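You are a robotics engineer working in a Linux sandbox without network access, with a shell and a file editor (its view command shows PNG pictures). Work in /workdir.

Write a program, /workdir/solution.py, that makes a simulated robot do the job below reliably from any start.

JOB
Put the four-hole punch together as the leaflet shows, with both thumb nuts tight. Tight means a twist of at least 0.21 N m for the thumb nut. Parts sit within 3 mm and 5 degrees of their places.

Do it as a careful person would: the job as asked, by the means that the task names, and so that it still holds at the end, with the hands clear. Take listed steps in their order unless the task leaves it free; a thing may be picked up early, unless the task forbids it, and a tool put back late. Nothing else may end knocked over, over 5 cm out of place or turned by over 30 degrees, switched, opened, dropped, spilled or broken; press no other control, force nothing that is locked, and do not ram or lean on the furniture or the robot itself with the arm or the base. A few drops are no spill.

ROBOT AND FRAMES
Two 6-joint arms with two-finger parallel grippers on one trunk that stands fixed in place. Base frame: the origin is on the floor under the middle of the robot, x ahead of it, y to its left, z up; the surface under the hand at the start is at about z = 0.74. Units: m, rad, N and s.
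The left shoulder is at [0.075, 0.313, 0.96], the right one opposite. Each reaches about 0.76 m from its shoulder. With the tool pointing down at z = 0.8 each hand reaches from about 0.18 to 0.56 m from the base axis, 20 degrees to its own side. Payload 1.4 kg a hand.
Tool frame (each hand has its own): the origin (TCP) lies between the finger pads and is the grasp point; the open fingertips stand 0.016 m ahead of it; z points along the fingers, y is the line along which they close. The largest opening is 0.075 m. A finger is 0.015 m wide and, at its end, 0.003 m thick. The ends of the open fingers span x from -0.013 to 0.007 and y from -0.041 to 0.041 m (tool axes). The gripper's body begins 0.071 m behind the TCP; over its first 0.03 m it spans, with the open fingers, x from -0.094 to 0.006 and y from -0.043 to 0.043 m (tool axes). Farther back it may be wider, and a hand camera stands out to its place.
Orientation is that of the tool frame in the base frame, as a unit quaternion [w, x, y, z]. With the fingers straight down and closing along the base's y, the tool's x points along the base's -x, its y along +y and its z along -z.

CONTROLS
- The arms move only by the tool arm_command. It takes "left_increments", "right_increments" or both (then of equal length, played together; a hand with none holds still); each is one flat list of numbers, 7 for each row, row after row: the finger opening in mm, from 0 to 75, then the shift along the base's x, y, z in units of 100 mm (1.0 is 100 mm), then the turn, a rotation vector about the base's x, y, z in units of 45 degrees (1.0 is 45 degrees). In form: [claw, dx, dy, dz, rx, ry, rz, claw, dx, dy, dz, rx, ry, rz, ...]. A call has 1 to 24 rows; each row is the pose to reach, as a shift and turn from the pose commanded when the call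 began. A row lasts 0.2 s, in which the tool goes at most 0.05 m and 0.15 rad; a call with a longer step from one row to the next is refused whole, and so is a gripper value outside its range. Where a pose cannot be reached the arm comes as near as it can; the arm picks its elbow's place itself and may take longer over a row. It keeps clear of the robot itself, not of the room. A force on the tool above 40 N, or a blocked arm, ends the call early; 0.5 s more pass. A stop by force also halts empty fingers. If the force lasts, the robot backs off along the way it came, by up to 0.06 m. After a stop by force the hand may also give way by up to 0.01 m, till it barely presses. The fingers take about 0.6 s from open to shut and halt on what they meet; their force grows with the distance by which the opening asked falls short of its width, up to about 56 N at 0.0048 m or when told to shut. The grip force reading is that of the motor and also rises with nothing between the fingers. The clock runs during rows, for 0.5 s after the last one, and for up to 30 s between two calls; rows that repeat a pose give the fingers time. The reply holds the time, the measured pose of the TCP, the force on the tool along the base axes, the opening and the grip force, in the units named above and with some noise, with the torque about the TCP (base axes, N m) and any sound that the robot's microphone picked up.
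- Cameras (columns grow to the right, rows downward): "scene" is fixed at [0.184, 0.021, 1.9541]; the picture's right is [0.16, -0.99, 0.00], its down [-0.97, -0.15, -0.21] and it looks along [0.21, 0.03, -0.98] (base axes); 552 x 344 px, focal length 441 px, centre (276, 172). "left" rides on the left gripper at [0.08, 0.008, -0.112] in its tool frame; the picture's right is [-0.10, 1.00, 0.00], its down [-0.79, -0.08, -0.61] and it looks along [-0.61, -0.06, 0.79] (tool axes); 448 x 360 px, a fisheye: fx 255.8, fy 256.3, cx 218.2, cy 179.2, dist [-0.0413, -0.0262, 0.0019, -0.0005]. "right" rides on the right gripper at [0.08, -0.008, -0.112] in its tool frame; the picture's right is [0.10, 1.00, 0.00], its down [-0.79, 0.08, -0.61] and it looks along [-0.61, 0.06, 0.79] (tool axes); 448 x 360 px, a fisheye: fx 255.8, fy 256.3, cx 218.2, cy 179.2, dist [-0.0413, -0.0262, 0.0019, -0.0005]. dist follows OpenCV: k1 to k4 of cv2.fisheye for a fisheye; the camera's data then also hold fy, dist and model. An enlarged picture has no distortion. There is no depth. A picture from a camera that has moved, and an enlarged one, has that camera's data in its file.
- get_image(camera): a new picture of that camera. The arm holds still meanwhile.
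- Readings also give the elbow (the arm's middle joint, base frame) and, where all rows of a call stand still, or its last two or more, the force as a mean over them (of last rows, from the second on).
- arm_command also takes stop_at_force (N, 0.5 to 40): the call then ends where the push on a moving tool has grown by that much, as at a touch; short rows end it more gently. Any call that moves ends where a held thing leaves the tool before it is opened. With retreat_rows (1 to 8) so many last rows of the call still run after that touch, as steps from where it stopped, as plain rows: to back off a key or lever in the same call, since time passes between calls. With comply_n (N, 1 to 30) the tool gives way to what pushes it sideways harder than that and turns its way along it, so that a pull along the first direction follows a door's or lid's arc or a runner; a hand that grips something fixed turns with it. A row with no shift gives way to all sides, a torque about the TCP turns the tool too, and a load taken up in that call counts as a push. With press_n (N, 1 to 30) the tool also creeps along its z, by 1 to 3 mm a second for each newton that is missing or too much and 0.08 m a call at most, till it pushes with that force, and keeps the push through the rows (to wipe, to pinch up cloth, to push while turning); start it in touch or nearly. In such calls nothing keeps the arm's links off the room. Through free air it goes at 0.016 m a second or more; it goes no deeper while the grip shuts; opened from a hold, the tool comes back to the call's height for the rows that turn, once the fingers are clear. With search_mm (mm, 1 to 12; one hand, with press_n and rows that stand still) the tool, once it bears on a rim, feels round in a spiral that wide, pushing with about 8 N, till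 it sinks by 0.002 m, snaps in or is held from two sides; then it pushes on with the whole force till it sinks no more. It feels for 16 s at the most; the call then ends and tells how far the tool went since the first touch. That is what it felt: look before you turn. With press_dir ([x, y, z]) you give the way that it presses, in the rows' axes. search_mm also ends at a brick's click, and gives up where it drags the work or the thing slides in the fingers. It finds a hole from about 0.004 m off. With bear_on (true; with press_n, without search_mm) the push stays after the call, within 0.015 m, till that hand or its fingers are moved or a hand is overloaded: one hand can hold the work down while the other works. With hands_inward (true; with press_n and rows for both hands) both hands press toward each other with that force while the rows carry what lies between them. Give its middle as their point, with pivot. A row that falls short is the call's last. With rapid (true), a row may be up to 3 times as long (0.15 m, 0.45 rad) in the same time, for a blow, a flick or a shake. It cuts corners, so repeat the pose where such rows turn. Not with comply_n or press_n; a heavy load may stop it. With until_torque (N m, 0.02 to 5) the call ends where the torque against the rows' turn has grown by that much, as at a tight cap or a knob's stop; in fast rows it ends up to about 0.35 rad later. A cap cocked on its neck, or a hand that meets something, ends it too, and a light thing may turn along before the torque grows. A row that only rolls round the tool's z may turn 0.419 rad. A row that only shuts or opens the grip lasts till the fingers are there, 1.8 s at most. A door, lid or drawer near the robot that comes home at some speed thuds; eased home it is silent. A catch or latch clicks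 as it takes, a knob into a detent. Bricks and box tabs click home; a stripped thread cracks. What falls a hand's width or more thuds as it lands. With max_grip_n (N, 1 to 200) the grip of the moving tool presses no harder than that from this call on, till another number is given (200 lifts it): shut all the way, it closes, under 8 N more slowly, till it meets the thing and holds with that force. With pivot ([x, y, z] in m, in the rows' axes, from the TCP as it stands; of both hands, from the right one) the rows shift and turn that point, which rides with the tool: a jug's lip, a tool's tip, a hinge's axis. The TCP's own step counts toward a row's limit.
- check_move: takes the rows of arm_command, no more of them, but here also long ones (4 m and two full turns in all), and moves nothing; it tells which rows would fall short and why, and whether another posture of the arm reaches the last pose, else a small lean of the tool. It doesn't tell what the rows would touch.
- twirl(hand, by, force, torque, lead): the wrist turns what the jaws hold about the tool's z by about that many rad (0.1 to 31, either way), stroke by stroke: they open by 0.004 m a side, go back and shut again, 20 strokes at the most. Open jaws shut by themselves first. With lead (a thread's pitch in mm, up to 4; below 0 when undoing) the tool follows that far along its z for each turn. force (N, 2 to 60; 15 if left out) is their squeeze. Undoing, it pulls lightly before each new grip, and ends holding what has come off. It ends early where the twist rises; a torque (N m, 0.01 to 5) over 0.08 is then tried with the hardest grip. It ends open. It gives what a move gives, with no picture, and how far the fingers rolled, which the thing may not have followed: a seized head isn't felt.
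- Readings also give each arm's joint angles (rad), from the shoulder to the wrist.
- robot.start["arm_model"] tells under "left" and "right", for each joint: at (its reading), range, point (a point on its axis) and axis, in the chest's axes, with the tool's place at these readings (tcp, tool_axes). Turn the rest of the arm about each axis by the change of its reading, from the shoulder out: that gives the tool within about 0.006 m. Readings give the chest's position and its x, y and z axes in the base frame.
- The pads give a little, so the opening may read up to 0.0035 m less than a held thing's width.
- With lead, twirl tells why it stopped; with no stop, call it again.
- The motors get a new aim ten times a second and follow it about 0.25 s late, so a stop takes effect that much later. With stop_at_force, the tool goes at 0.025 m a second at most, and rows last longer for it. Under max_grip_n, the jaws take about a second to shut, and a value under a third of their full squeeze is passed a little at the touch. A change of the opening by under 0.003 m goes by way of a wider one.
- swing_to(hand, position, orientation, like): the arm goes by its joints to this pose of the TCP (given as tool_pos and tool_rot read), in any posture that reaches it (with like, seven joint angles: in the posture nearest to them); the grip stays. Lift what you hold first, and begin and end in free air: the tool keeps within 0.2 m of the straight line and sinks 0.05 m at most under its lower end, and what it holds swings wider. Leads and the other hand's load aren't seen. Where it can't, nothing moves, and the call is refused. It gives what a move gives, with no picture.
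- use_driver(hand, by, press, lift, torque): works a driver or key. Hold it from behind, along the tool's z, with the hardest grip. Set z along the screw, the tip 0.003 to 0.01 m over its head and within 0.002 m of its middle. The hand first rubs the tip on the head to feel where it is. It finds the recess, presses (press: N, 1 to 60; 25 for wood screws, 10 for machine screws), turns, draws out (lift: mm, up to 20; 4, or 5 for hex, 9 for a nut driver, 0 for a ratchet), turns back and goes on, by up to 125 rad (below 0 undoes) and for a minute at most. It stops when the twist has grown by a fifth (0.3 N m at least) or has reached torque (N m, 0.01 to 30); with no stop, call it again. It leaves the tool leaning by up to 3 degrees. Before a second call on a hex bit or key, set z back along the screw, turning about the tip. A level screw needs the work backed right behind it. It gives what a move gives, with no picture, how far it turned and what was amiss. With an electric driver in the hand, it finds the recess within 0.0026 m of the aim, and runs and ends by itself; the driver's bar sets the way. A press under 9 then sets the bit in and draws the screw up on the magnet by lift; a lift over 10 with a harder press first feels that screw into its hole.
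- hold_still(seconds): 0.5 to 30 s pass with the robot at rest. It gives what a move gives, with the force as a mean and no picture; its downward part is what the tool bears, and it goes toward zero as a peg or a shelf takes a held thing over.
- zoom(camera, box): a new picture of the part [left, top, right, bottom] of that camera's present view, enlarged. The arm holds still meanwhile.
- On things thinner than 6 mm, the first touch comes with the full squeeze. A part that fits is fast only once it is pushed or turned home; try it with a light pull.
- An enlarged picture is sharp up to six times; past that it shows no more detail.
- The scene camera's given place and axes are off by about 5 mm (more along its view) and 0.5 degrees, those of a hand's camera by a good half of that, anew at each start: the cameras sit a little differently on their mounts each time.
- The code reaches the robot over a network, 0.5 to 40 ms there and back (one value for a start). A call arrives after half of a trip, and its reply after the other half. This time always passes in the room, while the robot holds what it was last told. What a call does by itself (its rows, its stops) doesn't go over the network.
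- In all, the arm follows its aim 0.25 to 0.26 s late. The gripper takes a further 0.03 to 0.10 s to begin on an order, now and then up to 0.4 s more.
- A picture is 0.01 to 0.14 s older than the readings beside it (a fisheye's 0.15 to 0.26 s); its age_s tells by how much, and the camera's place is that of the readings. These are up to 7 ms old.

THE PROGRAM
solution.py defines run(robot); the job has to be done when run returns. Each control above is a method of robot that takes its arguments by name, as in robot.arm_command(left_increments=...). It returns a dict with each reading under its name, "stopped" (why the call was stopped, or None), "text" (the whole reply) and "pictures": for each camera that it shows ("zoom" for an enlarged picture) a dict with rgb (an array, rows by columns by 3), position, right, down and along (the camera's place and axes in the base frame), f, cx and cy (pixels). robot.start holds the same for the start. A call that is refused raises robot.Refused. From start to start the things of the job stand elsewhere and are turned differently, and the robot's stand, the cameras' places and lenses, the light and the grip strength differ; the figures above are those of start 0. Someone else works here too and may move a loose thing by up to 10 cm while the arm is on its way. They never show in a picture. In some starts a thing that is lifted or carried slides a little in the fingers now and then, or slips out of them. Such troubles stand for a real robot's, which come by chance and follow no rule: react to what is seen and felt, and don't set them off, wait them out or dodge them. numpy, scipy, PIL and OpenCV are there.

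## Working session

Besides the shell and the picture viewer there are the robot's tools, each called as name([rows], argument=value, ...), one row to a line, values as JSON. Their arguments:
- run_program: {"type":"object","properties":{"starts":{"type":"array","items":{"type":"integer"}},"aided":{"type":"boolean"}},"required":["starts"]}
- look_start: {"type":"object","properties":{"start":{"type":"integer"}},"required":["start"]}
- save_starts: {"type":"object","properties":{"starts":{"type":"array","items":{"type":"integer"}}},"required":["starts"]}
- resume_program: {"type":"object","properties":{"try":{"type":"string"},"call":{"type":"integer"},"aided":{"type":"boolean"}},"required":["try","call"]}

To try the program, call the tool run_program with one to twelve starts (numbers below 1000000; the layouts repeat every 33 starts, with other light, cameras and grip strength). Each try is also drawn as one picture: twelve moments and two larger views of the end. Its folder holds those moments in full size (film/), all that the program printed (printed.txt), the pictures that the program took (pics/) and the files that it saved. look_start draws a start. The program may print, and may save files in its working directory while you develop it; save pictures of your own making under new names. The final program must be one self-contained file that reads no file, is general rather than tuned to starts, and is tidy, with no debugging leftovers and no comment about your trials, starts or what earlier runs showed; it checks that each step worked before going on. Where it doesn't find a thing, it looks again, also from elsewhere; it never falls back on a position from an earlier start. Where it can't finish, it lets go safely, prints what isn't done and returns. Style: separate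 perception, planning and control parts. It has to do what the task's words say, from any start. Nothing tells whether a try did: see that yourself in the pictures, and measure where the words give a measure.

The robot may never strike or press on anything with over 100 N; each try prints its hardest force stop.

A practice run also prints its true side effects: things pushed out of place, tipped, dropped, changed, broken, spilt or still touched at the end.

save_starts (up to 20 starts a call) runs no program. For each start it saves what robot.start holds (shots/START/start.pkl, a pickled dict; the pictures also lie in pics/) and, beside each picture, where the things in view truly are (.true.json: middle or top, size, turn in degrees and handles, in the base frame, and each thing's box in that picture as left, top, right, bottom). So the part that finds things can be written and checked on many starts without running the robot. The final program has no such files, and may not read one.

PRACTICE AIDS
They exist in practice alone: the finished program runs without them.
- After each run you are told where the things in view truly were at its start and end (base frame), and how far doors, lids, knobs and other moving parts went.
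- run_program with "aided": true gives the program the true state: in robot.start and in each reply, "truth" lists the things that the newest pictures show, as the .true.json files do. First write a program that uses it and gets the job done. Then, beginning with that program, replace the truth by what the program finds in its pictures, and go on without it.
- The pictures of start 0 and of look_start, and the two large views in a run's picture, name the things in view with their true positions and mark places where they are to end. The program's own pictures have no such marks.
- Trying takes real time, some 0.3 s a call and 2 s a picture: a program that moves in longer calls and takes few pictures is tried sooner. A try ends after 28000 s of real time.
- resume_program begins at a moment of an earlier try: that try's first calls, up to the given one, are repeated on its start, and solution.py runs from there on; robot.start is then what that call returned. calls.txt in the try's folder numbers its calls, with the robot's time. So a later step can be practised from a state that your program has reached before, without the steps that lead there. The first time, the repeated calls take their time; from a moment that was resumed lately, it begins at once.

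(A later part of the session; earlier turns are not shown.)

run_program(starts=[0,2,7,10,11,16,17,18], aided=true)

```text
start 0: the program ran to its end; ended at 72 s after 116 calls; force stops 0; side effects: none; picture: runs/018_start0/film.png
truly, at the start (base frame, m): punch base middle [0.465, 0.05, 0.773], turned -90.0 degrees; punch die middle [0.292, 0.477, 0.748], turned -42.0 degrees; return spring middle [0.594, 0.162, 0.753], turned 103.0 degrees; punch pin middle [0.56, -0.395, 0.75], turned -21.0 degrees; punch die middle [0.304, 0.423, 0.748], turned -148.0 degrees; return spring middle [0.526, 0.507, 0.753], turned -160.0 degrees; punch pin middle [0.491, -0.465, 0.764], turned 92.0 degrees; punch die middle [0.387, 0.388, 0.754], turned 25.0 degrees; return spring middle [0.477, 0.348, 0.753], turned 77.0 degrees; punch pin middle [0.482, -0.279, 0.755], turned 164.0 degrees; punch die middle [0.59, 0.12, 0.748], turned -156.0 degrees; return spring middle [0.643, 0.116, 0.753], turned -95.0 degrees; punch pin middle [0.662, -0.398, 0.764], turned -124.0 degrees; spacer collar middle [0.387, 0.497, 0.746], turned 69.0 degrees; spacer collar middle [0.69, 0.508, 0.746], turned -1.0 degrees; paper bed middle [0.457, 0.293, 0.749], turned 0.0 degrees
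truly, at the end (base frame, m): punch base middle [0.465, 0.05, 0.773], turned -90.0 degrees; punch die middle [0.292, 0.477, 0.748], turned -42.0 degrees; return spring middle [0.594, 0.162, 0.753], turned 103.0 degrees; punch pin middle [0.56, -0.395, 0.75], turned -21.0 degrees; punch die middle [0.304, 0.423, 0.748], turned -148.0 degrees; return spring middle [0.526, 0.507, 0.753], turned -160.0 degrees; punch pin middle [0.491, -0.465, 0.764], turned 92.0 degrees; punch die middle [0.387, 0.388, 0.754], turned 25.0 degrees; return spring middle [0.477, 0.348, 0.753], turned 77.0 degrees; punch pin middle [0.482, -0.279, 0.755], turned 164.0 degrees; punch die middle [0.59, 0.12, 0.748], turned -156.0 degrees; return spring middle [0.643, 0.116, 0.753], turned -95.0 degrees; punch pin middle [0.662, -0.398, 0.764], turned -124.0 degrees; spacer collar middle [0.387, 0.497, 0.746], turned 69.0 degrees; spacer collar middle [0.69, 0.508, 0.746], turned -1.0 degrees; paper bed middle [0.457, 0.293, 0.749], turned 0.0 degrees

start 2: the program ran to its end; ended at 71 s after 116 calls; force stops 0; side effects: none; picture: runs/018_start2/film.png
truly, at the start (base frame, m): punch base middle [0.448, -0.031, 0.773], turned -89.0 degrees; punch die middle [0.297, 0.164, 0.748], turned 160.0 degrees; return spring middle [0.4, 0.413, 0.753], turned -120.0 degrees; punch pin middle [0.676, -0.468, 0.764], turned 160.0 degrees; punch die middle [0.327, 0.107, 0.748], turned 92.0 degrees; return spring middle [0.368, 0.299, 0.759], turned -149.0 degrees; punch pin middle [0.238, -0.393, 0.764], turned -7.0 degrees; punch die middle [0.251, -0.031, 0.748], turned -80.0 degrees; return spring middle [0.691, 0.322, 0.753], turned 2.0 degrees; punch pin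 middle [0.538, -0.197, 0.764], turned -102.0 degrees; punch die middle [0.401, 0.342, 0.749], turned -178.0 degrees; return spring middle [0.306, 0.058, 0.753], turned -130.0 degrees; punch pin middle [0.646, -0.368, 0.764], turned -82.0 degrees; spacer collar middle [0.356, 0.421, 0.746], turned -91.0 degrees; spacer collar middle [0.59, 0.238, 0.746], turned 69.0 degrees; paper bed middle [0.575, 0.009, 0.749], turned -84.0 degrees
truly, at the end (base frame, m): punch base middle [0.448, -0.031, 0.773], turned -89.0 degrees; punch die middle [0.297, 0.164, 0.748], turned 160.0 degrees; return spring middle [0.4, 0.413, 0.753], turned -120.0 degrees; punch pin middle [0.676, -0.468, 0.764], turned 160.0 degrees; punch die middle [0.327, 0.107, 0.748], turned 92.0 degrees; return spring middle [0.368, 0.299, 0.759], turned -149.0 degrees; punch pin middle [0.238, -0.393, 0.764], turned -7.0 degrees; punch die middle [0.251, -0.031, 0.748], turned -80.0 degrees; return spring middle [0.691, 0.322, 0.753], turned 2.0 degrees; punch pin middle [0.538, -0.197, 0.764], turned -102.0 degrees; punch die middle [0.401, 0.342, 0.749], turned -178.0 degrees; return spring middle [0.306, 0.058, 0.753], turned -130.0 degrees; punch pin middle [0.646, -0.368, 0.764], turned -82.0 degrees; spacer collar middle [0.356, 0.421, 0.746], turned -91.0 degrees; spacer collar middle [0.59, 0.238, 0.746], turned 69.0 degrees; paper bed middle [0.575, 0.009, 0.749], turned -84.0 degrees

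start 7: the program ran to its end; ended at 71 s after 116 calls; force stops 0; side effects: none; picture: runs/018_start7/film.png
truly, at the start (base frame, m): punch base middle [0.486, 0.045, 0.773], turned -83.0 degrees; punch die middle [0.595, 0.223, 0.748], turned -70.0 degrees; return spring middle [0.511, 0.542, 0.753], turned 135.0 degrees; punch pin middle [0.762, -0.244, 0.764], turned 107.0 degrees; punch die middle [0.616, 0.051, 0.748], turned -55.0 degrees; return spring middle [0.369, 0.151, 0.753], turned 57.0 degrees; punch pin middle [0.717, -0.323, 0.764], turned -98.0 degrees; punch die middle [0.651, 0.466, 0.748], turned 56.0 degrees; return spring middle [0.388, 0.381, 0.759], turned -149.0 degrees; punch pin middle [0.66, -0.336, 0.764], turned -76.0 degrees; punch die middle [0.401, 0.552, 0.748], turned 179.0 degrees; return spring middle [0.503, 0.347, 0.753], turned -125.0 degrees; punch pin middle [0.399, -0.399, 0.77], turned 74.0 degrees; spacer collar middle [0.306, 0.378, 0.746], turned 159.0 degrees; spacer collar middle [0.305, 0.115, 0.746], turned -9.0 degrees; paper bed middle [0.485, 0.287, 0.749], turned 1.0 degrees
truly, at the end (base frame, m): punch base middle [0.486, 0.045, 0.773], turned -83.0 degrees; punch die middle [0.595, 0.223, 0.748], turned -70.0 degrees; return spring middle [0.511, 0.542, 0.753], turned 135.0 degrees; punch pin middle [0.762, -0.244, 0.764], turned 107.0 degrees; punch die middle [0.616, 0.051, 0.748], turned -55.0 degrees; return spring middle [0.369, 0.151, 0.753], turned 57.0 degrees; punch pin middle [0.717, -0.323, 0.764], turned -98.0 degrees; punch die middle [0.651, 0.466, 0.748], turned 56.0 degrees; return spring middle [0.388, 0.381, 0.759], turned -149.0 degrees; punch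 pin middle [0.66, -0.336, 0.764], turned -76.0 degrees; punch die middle [0.401, 0.552, 0.748], turned 179.0 degrees; return spring middle [0.503, 0.347, 0.753], turned -125.0 degrees; punch pin middle [0.399, -0.399, 0.77], turned 74.0 degrees; spacer collar middle [0.306, 0.378, 0.746], turned 159.0 degrees; spacer collar middle [0.305, 0.115, 0.746], turned -9.0 degrees; paper bed middle [0.485, 0.287, 0.749], turned 1.0 degrees

start 10: the program ran to its end; ended at 75 s after 116 calls; force stops 0; side effects: none; picture: runs/018_start10/film.png
truly, at the start (base frame, m): punch base middle [0.365, 0.05, 0.773], turned -90.0 degrees; punch die middle [0.235, 0.1, 0.748], turned 72.0 degrees; return spring middle [0.368, 0.481, 0.753], turned -153.0 degrees; punch pin middle [0.498, -0.038, 0.764], turned 47.0 degrees; punch die middle [0.621, 0.384, 0.748], turned 5.0 degrees; return spring middle [0.205, 0.456, 0.753], turned -150.0 degrees; punch pin middle [0.579, -0.323, 0.764], turned 40.0 degrees; punch die middle [0.361, 0.411, 0.754], turned -99.0 degrees; return spring middle [0.567, 0.355, 0.753], turned 8.0 degrees; punch pin middle [0.228, -0.414, 0.764], turned 93.0 degrees; punch die middle [0.529, 0.008, 0.748], turned 106.0 degrees; return spring middle [0.45, 0.082, 0.753], turned -93.0 degrees; punch pin middle [0.275, -0.404, 0.764], turned 18.0 degrees; spacer collar middle [0.411, 0.514, 0.746], turned 176.0 degrees; spacer collar middle [0.328, 0.533, 0.746], turned 31.0 degrees; paper bed middle [0.368, 0.295, 0.749], turned 0.0 degrees
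truly, at the end (base frame, m): punch base middle [0.365, 0.05, 0.773], turned -90.0 degrees; punch die middle [0.235, 0.1, 0.748], turned 72.0 degrees; return spring middle [0.368, 0.481, 0.753], turned -153.0 degrees; punch pin middle [0.498, -0.038, 0.764], turned 47.0 degrees; punch die middle [0.621, 0.384, 0.748], turned 5.0 degrees; return spring middle [0.205, 0.456, 0.753], turned -150.0 degrees; punch pin middle [0.579, -0.323, 0.764], turned 40.0 degrees; punch die middle [0.361, 0.411, 0.754], turned -99.0 degrees; return spring middle [0.567, 0.355, 0.753], turned 8.0 degrees; punch pin middle [0.228, -0.414, 0.764], turned 93.0 degrees; punch die middle [0.529, 0.008, 0.748], turned 106.0 degrees; return spring middle [0.45, 0.082, 0.753], turned -93.0 degrees; punch pin middle [0.275, -0.404, 0.764], turned 18.0 degrees; spacer collar middle [0.411, 0.514, 0.746], turned 176.0 degrees; spacer collar middle [0.328, 0.533, 0.746], turned 31.0 degrees; paper bed middle [0.368, 0.295, 0.749], turned 0.0 degrees

start 11: the program ran to its end; ended at 71 s after 116 calls; force stops 0; side effects: none; picture: runs/018_start11/film.png
truly, at the start (base frame, m): punch base middle [0.47, -0.155, 0.773], turned -88.0 degrees; punch die middle [0.674, 0.256, 0.748], turned -16.0 degrees; return spring middle [0.324, 0.286, 0.753], turned 72.0 degrees; punch pin middle [0.741, -0.444, 0.764], turned 69.0 degrees; punch die middle [0.373, -0.092, 0.748], turned -56.0 degrees; return spring middle [0.704, 0.154, 0.753], turned -49.0 degrees; punch pin middle [0.356, -0.187, 0.764], turned 139.0 degrees; punch die middle [0.314, 0.021, 0.748], turned -40.0 degrees; punch pin middle [0.669, -0.392, 0.764], turned 16.0 degrees; punch die middle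 [0.292, -0.051, 0.748], turned -176.0 degrees; return spring middle [0.406, 0.144, 0.753], turned 96.0 degrees; punch pin middle [0.484, -0.613, 0.764], turned -50.0 degrees; spacer collar middle [0.326, 0.151, 0.746], turned 114.0 degrees; spacer collar middle [0.581, 0.323, 0.746], turned 22.0 degrees; paper bed middle [0.48, 0.088, 0.749], turned 0.0 degrees; guide bar middle [0.441, -0.391, 0.748], turned 0.0 degrees
truly, at the end (base frame, m): punch base middle [0.47, -0.155, 0.773], turned -88.0 degrees; punch die middle [0.674, 0.256, 0.748], turned -16.0 degrees; return spring middle [0.324, 0.286, 0.753], turned 72.0 degrees; punch pin middle [0.741, -0.444, 0.764], turned 69.0 degrees; punch die middle [0.373, -0.092, 0.748], turned -56.0 degrees; return spring middle [0.704, 0.154, 0.753], turned -49.0 degrees; punch pin middle [0.356, -0.187, 0.764], turned 139.0 degrees; punch die middle [0.314, 0.021, 0.748], turned -40.0 degrees; punch pin middle [0.669, -0.392, 0.764], turned 16.0 degrees; punch die middle [0.292, -0.051, 0.748], turned -176.0 degrees; return spring middle [0.406, 0.144, 0.753], turned 96.0 degrees; punch pin middle [0.484, -0.613, 0.764], turned -50.0 degrees; spacer collar middle [0.326, 0.151, 0.746], turned 114.0 degrees; spacer collar middle [0.581, 0.323, 0.746], turned 22.0 degrees; paper bed middle [0.48, 0.088, 0.749], turned 0.0 degrees; guide bar middle [0.441, -0.391, 0.748], turned 0.0 degrees

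start 16: the program ran to its end; ended at 74 s after 116 calls; force stops 0; side effects: none; picture: runs/018_start16/film.png
truly, at the start (base frame, m): punch base middle [0.378, -0.216, 0.773], turned 170.0 degrees; punch die middle [0.337, 0.167, 0.75], turned -173.0 degrees; return spring middle [0.201, -0.094, 0.753], turned 8.0 degrees; punch pin middle [0.249, -0.439, 0.764], turned 5.0 degrees; punch die middle [0.604, 0.083, 0.748], turned 129.0 degrees; return spring middle [0.27, -0.076, 0.753], turned -13.0 degrees; punch pin middle [0.46, -0.351, 0.764], turned 156.0 degrees; punch die middle [0.337, 0.212, 0.748], turned -122.0 degrees; return spring middle [0.563, 0.027, 0.753], turned 177.0 degrees; punch pin middle [0.638, -0.629, 0.764], turned -89.0 degrees; punch die middle [0.367, -0.088, 0.748], turned -111.0 degrees; return spring middle [0.537, -0.11, 0.753], turned -71.0 degrees; punch pin middle [0.294, -0.657, 0.77], turned -174.0 degrees; spacer collar middle [0.439, 0.223, 0.746], turned -47.0 degrees; spacer collar middle [0.185, 0.1, 0.746], turned 155.0 degrees; paper bed middle [0.348, -0.012, 0.749], turned 1.0 degrees
truly, at the end (base frame, m): punch base middle [0.378, -0.216, 0.773], turned 170.0 degrees; punch die middle [0.337, 0.167, 0.75], turned -173.0 degrees; return spring middle [0.201, -0.094, 0.753], turned 8.0 degrees; punch pin middle [0.249, -0.439, 0.764], turned 5.0 degrees; punch die middle [0.604, 0.083, 0.748], turned 129.0 degrees; return spring middle [0.27, -0.076, 0.753], turned -13.0 degrees; punch pin middle [0.46, -0.351, 0.764], turned 156.0 degrees; punch die middle [0.337, 0.212, 0.748], turned -122.0 degrees; return spring middle [0.563, 0.027, 0.753], turned 177.0 degrees; punch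 pin middle [0.638, -0.629, 0.764], turned -89.0 degrees; punch die middle [0.367, -0.088, 0.748], turned -111.0 degrees; return spring middle [0.537, -0.11, 0.753], turned -71.0 degrees; punch pin middle [0.294, -0.657, 0.77], turned -174.0 degrees; spacer collar middle [0.439, 0.223, 0.746], turned -47.0 degrees; spacer collar middle [0.185, 0.1, 0.746], turned 155.0 degrees; paper bed middle [0.348, -0.012, 0.749], turned 1.0 degrees

start 17: the program ran to its end; ended at 70 s after 116 calls; force stops 0; side effects: none; picture: runs/018_start17/film.png
truly, at the start (base frame, m): punch base middle [0.346, 0.054, 0.773], turned -98.0 degrees; punch die middle [0.612, 0.347, 0.748], turned -118.0 degrees; return spring middle [0.483, 0.345, 0.753], turned -110.0 degrees; punch pin middle [0.352, -0.377, 0.77], turned -126.0 degrees; punch die middle [0.319, 0.535, 0.748], turned -172.0 degrees; return spring middle [0.485, 0.557, 0.753], turned -133.0 degrees; punch pin middle [0.477, -0.324, 0.77], turned -175.0 degrees; punch die middle [0.458, 0.095, 0.748], turned 65.0 degrees; return spring middle [0.597, 0.134, 0.753], turned -17.0 degrees; punch pin middle [0.316, -0.436, 0.764], turned -106.0 degrees; punch die middle [0.605, 0.094, 0.748], turned -39.0 degrees; return spring middle [0.319, 0.483, 0.753], turned -151.0 degrees; punch pin middle [0.55, -0.404, 0.764], turned -60.0 degrees; spacer collar middle [0.785, 0.346, 0.746], turned -164.0 degrees; spacer collar middle [0.713, 0.364, 0.746], turned -26.0 degrees; paper bed middle [0.452, 0.289, 0.749], turned 0.0 degrees
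truly, at the end (base frame, m): punch base middle [0.346, 0.054, 0.773], turned -98.0 degrees; punch die middle [0.612, 0.347, 0.748], turned -118.0 degrees; return spring middle [0.483, 0.345, 0.753], turned -110.0 degrees; punch pin middle [0.352, -0.377, 0.77], turned -126.0 degrees; punch die middle [0.319, 0.535, 0.748], turned -172.0 degrees; return spring middle [0.485, 0.557, 0.753], turned -133.0 degrees; punch pin middle [0.477, -0.324, 0.77], turned -175.0 degrees; punch die middle [0.458, 0.095, 0.748], turned 65.0 degrees; return spring middle [0.597, 0.134, 0.753], turned -17.0 degrees; punch pin middle [0.316, -0.436, 0.764], turned -106.0 degrees; punch die middle [0.605, 0.094, 0.748], turned -39.0 degrees; return spring middle [0.319, 0.483, 0.753], turned -151.0 degrees; punch pin middle [0.55, -0.404, 0.764], turned -60.0 degrees; spacer collar middle [0.785, 0.346, 0.746], turned -164.0 degrees; spacer collar middle [0.713, 0.364, 0.746], turned -26.0 degrees; paper bed middle [0.452, 0.289, 0.749], turned 0.0 degrees

start 18: the program ran to its end; ended at 70 s after 116 calls; force stops 0; side effects: none; picture: runs/018_start18/film.png
truly, at the start (base frame, m): punch base middle [0.465, -0.08, 0.773], turned -90.0 degrees; punch die middle [0.658, -0.041, 0.748], turned 78.0 degrees; return spring middle [0.548, 0.135, 0.753], turned -59.0 degrees; punch pin middle [0.629, -0.433, 0.764], turned -97.0 degrees; punch die middle [0.52, 0.445, 0.748], turned -39.0 degrees; return spring middle [0.476, 0.25, 0.747], turned 169.0 degrees; punch pin middle [0.65, -0.106, 0.764], turned -23.0 degrees; punch die middle [0.441, 0.45, 0.748], turned 2.0 degrees; return spring middle [0.629, 0.106, 0.753], turned -111.0 degrees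; punch pin middle [0.566, -0.21, 0.764], turned -49.0 degrees; punch die middle [0.455, 0.359, 0.754], turned 10.0 degrees; return spring middle [0.416, 0.398, 0.753], turned -126.0 degrees; punch pin middle [0.64, -0.189, 0.764], turned -140.0 degrees; spacer collar middle [0.617, 0.328, 0.75], turned -119.0 degrees; spacer collar middle [0.625, 0.055, 0.746], turned 41.0 degrees; paper bed middle [0.453, 0.195, 0.749], turned 0.0 degrees
truly, at the end (base frame, m): punch base middle [0.465, -0.08, 0.773], turned -90.0 degrees; punch die middle [0.658, -0.041, 0.748], turned 78.0 degrees; return spring middle [0.548, 0.135, 0.753], turned -59.0 degrees; punch pin middle [0.629, -0.433, 0.764], turned -97.0 degrees; punch die middle [0.52, 0.445, 0.748], turned -39.0 degrees; return spring middle [0.476, 0.25, 0.747], turned 169.0 degrees; punch pin middle [0.65, -0.106, 0.764], turned -23.0 degrees; punch die middle [0.441, 0.45, 0.748], turned 2.0 degrees; return spring middle [0.629, 0.106, 0.753], turned -111.0 degrees; punch pin middle [0.566, -0.21, 0.764], turned -49.0 degrees; punch die middle [0.455, 0.359, 0.754], turned 10.0 degrees; return spring middle [0.416, 0.398, 0.753], turned -126.0 degrees; punch pin middle [0.64, -0.189, 0.764], turned -140.0 degrees; spacer collar middle [0.617, 0.328, 0.75], turned -119.0 degrees; spacer collar middle [0.625, 0.055, 0.746], turned 41.0 degrees; paper bed middle [0.453, 0.195, 0.749], turned 0.0 degrees
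```

```bash
cd /workdir && ls -la . src dev exp && wc -l src/*.py dev/*.py && cat build.py && cat src/a_geometry.py
```

```text
.:
total 108
drwxr-xr-x 10 agent agent  4096 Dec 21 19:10 .
drwxr-xr-x 22 root  root   4096 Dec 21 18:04 ..
drwx------  3 agent agent  4096 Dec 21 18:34 .config
-rw-r--r--  1 agent agent   598 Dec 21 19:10 build.py
drwxr-xr-x  3 agent agent  4096 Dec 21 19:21 dev
drwxr-xr-x  2 agent agent  4096 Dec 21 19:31 exp
drwxr-xr-x  2 agent agent  4096 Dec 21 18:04 pics
drwxr-xr-x 43 agent agent  4096 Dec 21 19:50 runs
drwxr-xr-x 22 agent agent  4096 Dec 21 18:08 shots
-rw-r--r--  1 agent agent 62772 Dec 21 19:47 solution.py
drwxr-xr-x  2 agent agent  4096 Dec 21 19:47 src
drwxr-xr-x  3 agent agent  4096 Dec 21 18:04 start0

dev:
total 120
drwxr-xr-x  3 agent agent 4096 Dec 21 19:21 .
drwxr-xr-x 10 agent agent 4096 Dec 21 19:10 ..
drwxr-xr-x  2 agent agent 4096 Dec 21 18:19 __pycache__
-rw-r--r--  1 agent agent 4660 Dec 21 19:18 boot.py
-rw-r--r--  1 agent agent 2910 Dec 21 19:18 boot2.py
-rw-r--r--  1 agent agent 4334 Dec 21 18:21 cal1.py
-rw-r--r--  1 agent agent 3568 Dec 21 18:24 cal2.py
-rw-r--r--  1 agent agent 4390 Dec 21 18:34 cal3.py
-rw-r--r--  1 agent agent 4040 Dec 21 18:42 cal4.py
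-rw-r--r--  1 agent agent 1159 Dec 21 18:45 cal5.py
-rw-r--r--  1 agent agent  715 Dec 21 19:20 calv.py
-rw-r--r--  1 agent agent 1989 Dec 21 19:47 dbg.py
-rw-r--r--  1 agent agent  984 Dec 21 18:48 err1.py
-rw-r--r--  1 agent agent 2312 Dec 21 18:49 err2.py
-rw-r--r--  1 agent agent 1897 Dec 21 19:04 err3.py
-rw-r--r--  1 agent agent 1033 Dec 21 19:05 fing.py
-rw-r--r--  1 agent agent 5035 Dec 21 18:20 fit0.py
-rw-r--r--  1 agent agent 1459 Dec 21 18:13 kin.py
-rw-r--r--  1 agent agent  510 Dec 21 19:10 lib.py
-rw-r--r--  1 agent agent 2872 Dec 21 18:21 meas.py
-rw-r--r--  1 agent agent 1130 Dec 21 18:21 meas2.py
-rw-r--r--  1 agent agent 2438 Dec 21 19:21 pfit.py
-rw-r--r--  1 agent agent 1249 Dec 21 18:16 plot.py
-rw-r--r--  1 agent agent  700 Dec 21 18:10 sheet.py
-rw-r--r--  1 agent agent  273 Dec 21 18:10 truth.py
-rw-r--r--  1 agent agent 1616 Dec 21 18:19 vis0.py

exp:
total 16
drwxr-xr-x  2 agent agent 4096 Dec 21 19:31 .
drwxr-xr-x 10 agent agent 4096 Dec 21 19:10 ..
-rw-r--r--  1 agent agent  539 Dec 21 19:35 lag.py
-rw-r--r--  1 agent agent 1271 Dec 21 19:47 survey.py

src:
total 76
drwxr-xr-x  2 agent agent  4096 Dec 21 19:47 .
drwxr-xr-x 10 agent agent  4096 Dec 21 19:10 ..
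-rw-r--r--  1 agent agent  7238 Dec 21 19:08 a_geometry.py
-rw-r--r--  1 agent agent  9796 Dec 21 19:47 b_shapes.py
-rw-r--r--  1 agent agent 13561 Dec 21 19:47 c_vision.py
-rw-r--r--  1 agent agent  7055 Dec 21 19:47 d_calib.py
-rw-r--r--  1 agent agent 15732 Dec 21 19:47 e_scene.py
-rw-r--r--  1 agent agent  6270 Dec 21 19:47 g_arm.py
   183 src/a_geometry.py
   217 src/b_shapes.py
   283 src/c_vision.py
   154 src/d_calib.py
   305 src/e_scene.py
   138 src/g_arm.py
    73 dev/boot.py
    47 dev/boot2.py
    59 dev/cal1.py
    49 dev/cal2.py
    57 dev/cal3.py
    52 dev/cal4.py
    13 dev/cal5.py
    11 dev/calv.py
    34 dev/dbg.py
    16 dev/err1.py
    30 dev/err2.py
    24 dev/err3.py
    17 dev/fing.py
    75 dev/fit0.py
    32 dev/kin.py
    10 dev/lib.py
    33 dev/meas.py
    14 dev/meas2.py
    43 dev/pfit.py
    20 dev/plot.py
    15 dev/sheet.py
     7 dev/truth.py
    30 dev/vis0.py
  2041 total
import glob,re,sys
dbg='final' not in sys.argv
files=[a for a in sys.argv[1:] if a.endswith('.py')]
src=sorted(glob.glob('/workdir/src/[a-y]_*.py'))+(files or ['/workdir/src/z_run.py'])
out=[]
for f in src:
    L=[l for l in open(f).read().rstrip('\n').split('\n') if not re.match(r'from [a-z]_\w+ import',l) and (dbg or not l.endswith('#DBG'))]
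    out.append('\n'.join(L).strip('\n'))
    if dbg and len(out)==1: out.append(open('/workdir/dev/dbg.py').read())
s='\n\n\n'.join(out)+'\n'
open('/workdir/solution.py','w').write(s); compile(s,'solution.py','exec'); print(len(s.split('\n')),'lines')
"""Assemble the four-hole punch as its leaflet shows.

The program has five parts: geometry (poses, the arms' kinematics and the shapes
of all things), perception, planning, control, and the job itself.  Poses are
4 x 4 matrices in the base frame; lengths are in metres.
"""
import itertools
from dataclasses import dataclass, field
from functools import cached_property

import cv2
import numpy as np
from scipy.spatial.transform import Rotation

# =============================================================================
# Geometry
# =============================================================================

MM = 1e-3
TABLE = 0.74
UP = np.array([0.0, 0.0, 1.0])
FINGERS_DOWN = np.diag([-1.0, 1.0, -1.0])


def turn(vector):
    """Rotation matrices of rotation vectors."""
    vector = np.asarray(vector, float)
    matrices = Rotation.from_rotvec(vector.reshape(-1, 3)).as_matrix()
    return matrices.reshape(vector.shape[:-1] + (3, 3))


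def turn_vector(matrix):
    """Rotation vectors of rotation matrices."""
    vectors = Rotation.from_matrix(matrix[..., :3, :3].reshape(-1, 3, 3)).as_rotvec()
    return vectors.reshape(matrix.shape[:-2] + (3,))


def about(axis, angle):
    """Rotation matrices about the x (0), y (1) or z (2) axis."""
    angle = np.asarray(angle, float)
    i, j = (axis + 1) % 3, (axis + 2) % 3
    matrix = np.zeros(angle.shape + (3, 3))
    matrix[..., axis, axis] = 1
    matrix[..., i, i] = matrix[..., j, j] = np.cos(angle)
    matrix[..., j, i] = np.sin(angle)
    matrix[..., i, j] = -np.sin(angle)
    return matrix


def pose(rotation=np.eye(3), position=(0, 0, 0)):
    rotation, position = np.asarray(rotation), np.asarray(position)
    matrix = np.zeros(np.broadcast_shapes(rotation.shape[:-2], position.shape[:-1]) + (4, 4))
    matrix[..., :3, :3], matrix[..., :3, 3], matrix[..., 3, 3] = rotation, position, 1
    return matrix


def shift(vector):
    return pose(position=vector)


def rotate(rotation, vector):
    return (rotation[..., :3, :3] @ np.asarray(vector, float)[..., None])[..., 0]


def inverse(matrix):
    back = np.swapaxes(matrix[..., :3, :3], -1, -2)
    return pose(back, -rotate(back, matrix[..., :3, 3]))


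def carry(matrix, points):
    """Points given in the frame of a pose, in the frame that the pose is given in."""
    return np.asarray(points) @ matrix[:3, :3].T + matrix[:3, 3]


def twisted(matrix, twist):
    """The pose turned about its own origin by twist[:3] and shifted by twist[3:]."""
    return pose(turn(twist[..., :3]) @ matrix[..., :3, :3], matrix[..., :3, 3] + twist[..., 3:])


def twist_between(start, end):
    rotation = end[..., :3, :3] @ np.swapaxes(start[..., :3, :3], -1, -2)
    return np.concatenate([turn_vector(rotation), end[..., :3, 3] - start[..., :3, 3]], -1)


def raised(matrix, height):
    return shift(np.multiply.outer(height, UP)) @ matrix


def on_table(x, y, yaw):
    return pose(about(2, yaw), np.stack(np.broadcast_arrays(x, y, TABLE), -1))


def yaw_of(matrix):
    return np.arctan2(matrix[..., 1, 0], matrix[..., 0, 0])


def tool_rotation(yaw, pitch):
    """Fingers down and closing level; with a pitch their tips point toward the yaw."""
    return about(2, yaw) @ about(1, -np.asarray(pitch, float)) @ FINGERS_DOWN


def unit(vector):
    return vector / (np.linalg.norm(vector, axis=-1, keepdims=True) + 1e-12)


def rotation_onto(start, end):
    """The least rotation that takes one unit vector to another."""
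    axis = np.cross(start, end)
    sine = np.linalg.norm(axis, axis=-1, keepdims=True)
    axis = np.where(sine > 1e-9, unit(axis), [1.0, 0.0, 0.0])
    return turn(axis * np.arctan2(sine, np.sum(start * end, -1, keepdims=True)))


def angle_between(a, b):
    return np.arccos(np.clip(np.sum(unit(a) * unit(b), -1), -1, 1))


def wrap(angle):
    return (angle + np.pi) % (2 * np.pi) - np.pi


def grid(*axes):
    """All combinations of the values, one in each row."""
    return np.stack(np.meshgrid(*axes, indexing="ij"), -1).reshape(-1, len(axes))


class Kinematics:
    """Closed-form kinematics of one arm.

    A posture is (azimuth, shoulder, elbow, wrist pitch, wrist swing, roll), the
    same for both arms, with the elbow at zero when it is straight.
    """

    JOINTS = [0, 1, 3, 4, 5, 6]

    def __init__(self, model, chest):
        at, limits, points, axes = (np.array(model[key], float)[self.JOINTS]
                                    for key in ("at", "range", "point", "axis"))
        tool_axes = np.array(model["tool_axes"], float).T
        outward = unit(np.cross(axes[1], UP))
        links = np.diff(points, axis=0) @ np.array([outward, UP]).T
        self.shoulder = np.r_[points[0, :2], points[1, 2]] + chest
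        self.offset = links[0, 0]
        self.upper, self.fore = np.linalg.norm(links[1:3], axis=1)
        self.bend = at[1] + at[2] - np.arctan2(*links[2])
        pitch = at[1:4].sum()
        self.drop = links[3] @ [np.sin(pitch), np.cos(pitch)]
        wrist = points[3] + self.drop * (np.sin(pitch) * outward + np.cos(pitch) * UP)
        self.tool = tool_axes.T @ (np.array(model["tcp"]) - wrist)
        self.signs = np.sign([axes[0, 2], 1, 1, 1, axes[4] @ outward, -axes[5] @ tool_axes[:, 2]])
        self.zeros = np.array([0, 0, self.bend, 0, np.pi / 2, 0])
        self.low, self.high = np.sort((limits.T - self.zeros) * self.signs, axis=0)

    def readings(self, posture):
        """The seven joint angles as the robot counts them."""
        return np.insert(posture * self.signs + self.zeros, 2, 0.0)

    def forward(self, posture):
        azimuth, lean, elbow, wrist, swing, roll = np.moveaxis(posture, -1, 0)
        pitch = lean + elbow + self.bend + wrist
        links = ((self.upper, lean), (self.fore, lean + elbow), (self.drop, pitch))
        out = self.offset + sum(length * np.sin(angle) for length, angle in links)
        up = sum(length * np.cos(angle) for length, angle in links)
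        rotation = (about(2, azimuth) @ about(1, pitch - np.pi) @ about(0, swing)
                    @ about(2, roll) @ FINGERS_DOWN)
        centre = self.shoulder + np.stack([out * np.cos(azimuth), out * np.sin(azimuth), up], -1)
        return pose(rotation, centre + rotation @ self.tool)

    def backward(self, tool):
        """The posture for a tool pose; beyond reach its elbow is straight."""
        x, y, z = np.moveaxis(tool[..., :3, 3] - tool[..., :3, :3] @ self.tool - self.shoulder, -1, 0)
        azimuth = np.arctan2(y, x)
        hand = about(2, -azimuth) @ tool[..., :3, :3] @ FINGERS_DOWN
        pitch = np.pi + np.arctan2(hand[..., 0, 2], hand[..., 2, 2])
        swing = np.arcsin(np.clip(-hand[..., 1, 2], -1, 1))
        roll = np.arctan2(hand[..., 1, 0], hand[..., 1, 1])
        out = np.hypot(x, y) - self.offset - self.drop * np.sin(pitch)
        up = z - self.drop * np.cos(pitch)
        cosine = (out ** 2 + up ** 2 - self.upper ** 2 - self.fore ** 2) / (2 * self.upper * self.fore)
        elbow = np.arccos(np.clip(cosine, -1, 1))
        lean = np.arctan2(out, up) - np.arctan2(self.fore * np.sin(elbow),
                                                self.upper + self.fore * np.cos(elbow))
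        return np.stack([azimuth, lean, elbow, pitch - lean - elbow - self.bend, swing, roll], -1)
```

```bash
cd /workdir && cat src/b_shapes.py
```

```text
from a_geometry import *  #DBG


class Shape:
    """A solid made of boxes and upright cylinders, with the rims of its holes and other lines.

    Boxes are (x0, x1, y0, y1, z0, z1), cylinders (x, y, z0, z1, radius), rims
    (x, y, z, radius) and lines pairs of points, all in millimetres.
    """

    def __init__(self, boxes=(), cylinders=(), rims=(), lines=()):
        self.boxes = np.reshape(boxes, (-1, 3, 2)) * MM
        self.cylinders = np.reshape(cylinders, (-1, 5)) * MM
        self.rims = np.reshape(rims, (-1, 4)) * MM
        self.lines = np.reshape(lines, (-1, 2, 3)) * MM

    @staticmethod
    def _line(start, end):
        count = int(3 * np.sqrt(np.linalg.norm(end - start) / MM)) + 1
        points = start + np.outer((np.arange(count) + 0.5) / count, np.subtract(end, start))
        return points, np.tile(np.subtract(end, start) / count, (count, 1))

    @staticmethod
    def _circle(x, y, z, radius):
        count = int(np.clip(radius / MM * 5, 20, 48))
        angle = np.arange(count) * 2 * np.pi / count
        spoke = radius * np.c_[np.cos(angle), np.sin(angle), 0 * angle]
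        return [x, y, z] + spoke, np.cross(UP, spoke) * 2 * np.pi / count

    @cached_property
    def _fixed_edges(self):
        edges = [self._circle(*rim) for rim in self.rims] + [self._line(*line) for line in self.lines]
        for x, y, bottom, top, radius in self.cylinders:
            edges += [self._circle(x, y, bottom, radius), self._circle(x, y, top, radius)]
        for box in self.boxes:
            for a, b in itertools.combinations(grid(*box), 2):
                if np.count_nonzero(a != b) == 1:
                    edges.append(self._line(a, b))
        return edges

    def edges(self, eye):
        """Points on the edges seen from the eye, and the step along the edge at each."""
        edges = list(self._fixed_edges)
        for x, y, bottom, top, radius in self.cylinders:
            bearing = np.arctan2(eye[1] - y, eye[0] - x)
            spread = np.arccos(min(1, radius / np.hypot(eye[0] - x, eye[1] - y)))
            for angle in (bearing - spread, bearing + spread):
                side = np.array([x + radius * np.cos(angle), y + radius * np.sin(angle), 0])
                edges.append(self._line(side + bottom * UP, side + top * UP))
        points, steps = (np.vstack(part) for part in zip(*edges))
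        seen = ~self.hides(points, eye)
        return points[seen], steps[seen]

    def hides(self, points, eye, margin=-0.15 * MM):
        """Which points lie behind the solid, grown by the margin, as seen from the eye."""
        ray = eye - points
        ray = np.where(np.abs(ray) < 1e-9, 1e-9, ray)
        hidden = np.zeros(len(points), bool)
        for box in self.boxes:
            a, b = (box[:, 0] - margin - points) / ray, (box[:, 1] + margin - points) / ray
            enter, leave = np.minimum(a, b).max(1), np.maximum(a, b).min(1)
            hidden |= (leave > np.maximum(enter, 0)) & (enter < 1)
        square = ray[:, 0] ** 2 + ray[:, 1] ** 2
        for x, y, bottom, top, radius in self.cylinders:
            dx, dy = points[:, 0] - x, points[:, 1] - y
            middle = -(dx * ray[:, 0] + dy * ray[:, 1]) / square
            reach = middle ** 2 - (dx ** 2 + dy ** 2 - (radius + margin) ** 2) / square
            half = np.sqrt(np.maximum(reach, 0))
            a, b = (bottom - margin - points[:, 2]) / ray[:, 2], (top + margin - points[:, 2]) / ray[:, 2]
            enter = np.maximum(middle - half, np.minimum(a, b))
            leave = np.minimum(middle + half, np.maximum(a, b))
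            hidden |= (reach > 0) & (leave > np.maximum(enter, 0)) & (enter < 1)
        return hidden

    @cached_property
    def pieces(self):
        """The corner points of each convex piece; tall boxes come in slices."""
        pieces = []
        for x, y, (bottom, top) in self.boxes:
            levels = np.linspace(bottom, top, 2 + int((top - bottom) / (25 * MM)))
            pieces += [grid(x, y, pair) for pair in zip(levels, levels[1:])]
        return pieces + [np.vstack([self._circle(x, y, z, radius)[0] for z in (bottom, top)])
                         for x, y, bottom, top, radius in self.cylinders]

    @cached_property
    def corners(self):
        return np.vstack(self.pieces)

    @cached_property
    def middle(self):
        return (self.corners.min(0) + self.corners.max(0)) / 2

    @cached_property
    def height(self):
        return self.corners[:, 2].max()


# What a pixel can show.
HIDDEN, BARE, BLUE, YELLOW, RED, WOOD, STEEL, BLACK = range(8)


@dataclass(frozen=True, eq=False)
class Kind:
    """A sort of thing: its shape, the materials it may show, and how it is held.

    The fingers close on the width, with their tips at the grip height above its lower face.
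    """

    name: str
    shape: Shape
    materials: tuple
    count: int = 1
    width: float = 0.0
    grip: float = 0.0
    reversible: bool = False

    @property
    def small(self):
        return not len(self.shape.boxes)


# The frame of a bar lies under the middle of its row of holes, with x along the row.
HOLES = (-120, -40, 40, 120)
STUDS = (-158, 158)
BASE = Kind("base", Shape([(-180, 180, -58, 32, 0, 16)], [(x, 0, 16, 65, 3.95) for x in STUDS],
                          [(x, 0, 16, 5.3) for x in HOLES]), (BLUE, STEEL, BLACK), 1, 90 * MM)
BED = Kind("paper bed", Shape([(-172, 172, -36, 22, 0, 10), (-140, 140, 14.3, 22, 10, 18.5)], (),
                              [(x, 0, 10, 9.85) for x in HOLES] + [(x, 0, 10, 4.8) for x in STUDS]),
           (YELLOW, WOOD), 1, 58 * MM, 2.5 * MM)
GUIDE = Kind("guide bar", Shape([(-172, 172, -13, 13, 0, 16)], (),
                                [(x, 0, 16, 9) for x in HOLES] + [(x, 0, 13, 3.3) for x in HOLES]
                                + [(x, 0, 16, 4.8) for x in STUDS]),
             (STEEL, BLACK, BLUE), 1, 26 * MM, 3 * MM, True)
HANDLE = Kind("handle bar", Shape([(-138, 138, -15.5, 15.5, 0, 20)]), (RED, WOOD), 1, 31 * MM, 3 * MM, True)

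# The frame of a small part lies in the middle of its lower face, with z along its axis.
DIE = Kind("die", Shape((), [(0, 0, 0, 7, 5), (0, 0, 7, 17, 9)], [(0, 0, 0, 3.15), (0, 0, 17, 3.15)]),
           (STEEL, BLACK), 4, 18 * MM, 9 * MM)
COLLAR = Kind("collar", Shape((), [(0, 0, 0, 12, 11)], [(0, 0, 0, 4.6), (0, 0, 12, 4.6)]),
              (BLACK, STEEL), 2, 22 * MM, 3 * MM, True)
NUT = Kind("thumb nut", Shape((), [(0, 0, 0, 4, 8), (0, 0, 4, 13, 14)], [(0, 0, 0, 4), (0, 0, 13, 4)]),
           (YELLOW, WOOD, BLACK), 2, 28 * MM, 4 * MM)
SPRING = Kind("spring", Shape((), [(0, 0, 0, 26, 7.5)]), (YELLOW, WOOD, BLACK), 4, 15 * MM, 11 * MM, True)
PIN = Kind("pin", Shape((), [(0, 0, 0, 37, 3), (0, 0, 37, 49, 8)]), (BLACK, STEEL), 4, 16 * MM, 39 * MM)
BARS = (BASE, BED, GUIDE, HANDLE)
SMALL_PARTS = (DIE, COLLAR, NUT, SPRING, PIN)

# What else stands on the table.
SLOTS = (-50, 0, 50, 100)
PLATE = (-125, 125, -45, 45, 0, 5)
DIE_RACK = Kind("die rack", Shape([PLATE, (-75, 125, -41, -6.5, 5, 13)], [(x, 25, 5, 22, 3.5) for x in SLOTS],
                                  [(x, -24, 13, 5.3) for x in SLOTS]), (WOOD,))
PIN_RACK = Kind("pin rack", Shape([PLATE, (-75, 125, -17, 17, 5, 27)], (), [(x, 0, 27, 3.4) for x in SLOTS]),
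                (WOOD,))
LEAFLET = Kind("leaflet", Shape([(0, 3, -210, 210, 0, 297)], lines=(
    [((0, -200, z), (0, 200, z)) for z in (94, 186)] + [((0, y, 94), (0, y, 280)) for y in (-100.5, 0, 100.5)]
    + [((0, -194, z), (0, -60, z)) for z in (28, 62)] + [((0, y, 28), (0, y, 62)) for y in (-194, -60)])),
    (BLUE, YELLOW, RED, WOOD, STEEL, BLACK))
LEAFLET_LEAN = pose(about(1, 0.51))
TRUNK = Kind("robot", Shape([(-200, 167, -435, 435, 0, 66)], [(60, y, 66, 280, 55) for y in (-300, 300)]),
             (BLUE, STEEL, BLACK))


@dataclass(eq=False)
class Thing:
    """Something at a place; once it is seated it belongs to the punch."""

    kind: Kind
    place: np.ndarray
    seated: bool = False

    @property
    def shape(self):
        return self.kind.shape

    @property
    def middle(self):
        return carry(self.place, self.shape.middle)

    @property
    def pieces(self):
        return [carry(self.place, piece) for piece in self.shape.pieces]

    @property
    def tilt(self):
        return angle_between(self.place[:3, 2], UP)

    def hides(self, points, eye, margin=0.8 * MM):
        back = inverse(self.place)
        return self.shape.hides(carry(back, points), carry(back, eye), margin)


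class Gripper:
    """The hand's shape in the tool frame."""

    # Sections of a finger from its tip back: z, x of the far edge, x of the near edge, thickness.
    SECTIONS = np.array([(16, -7, 6, 2.8), (0, -19, 6.5, 5.5), (-10, -28, 7, 7.5), (-25, -45, 7, 14),
                         (-40, -70, 7, 21), (-50, -96, 7, 25), (-62, -96, 7, 26)]) * MM
    BODY = Shape([(-96, 7, -46, 46, -84, -60), (-92, -60, -16, 16, -115, -85), (-15, 85, -5, 5, -128, -117)],
                 [(-44, 0, -190, -85, 31)])
    CAMERA = Shape([(-14, 14, -14, 14, -24, 0)])

    @classmethod
    def finger_pieces(cls, opening):
        pieces = []
        for side in (-1, 1):
            rings = [grid([far, near], side * (opening / 2 + np.array([0, thickness])), [z])
                     for z, far, near, thickness in cls.SECTIONS]
            pieces += [np.vstack(pair) for pair in zip(rings, rings[1:])]
        return pieces

    @staticmethod
    def finger_outline(opening):
        """The edges of both fingers that stand out in the hand's camera."""
        corners = np.array([(-45, 0, -35), (-6.5, 0, 16), (5.5, 0, 16), (5.5, 2.5, 16), (6, 7, -10), (6.5, 15, -29)])
        chains = [(corners + [0, opening / MM / 2, 0]) * [1, side, 1] for side in (-1, 1)]
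        return Shape(lines=[line for chain in chains for line in zip(chain, chain[1:])])
```

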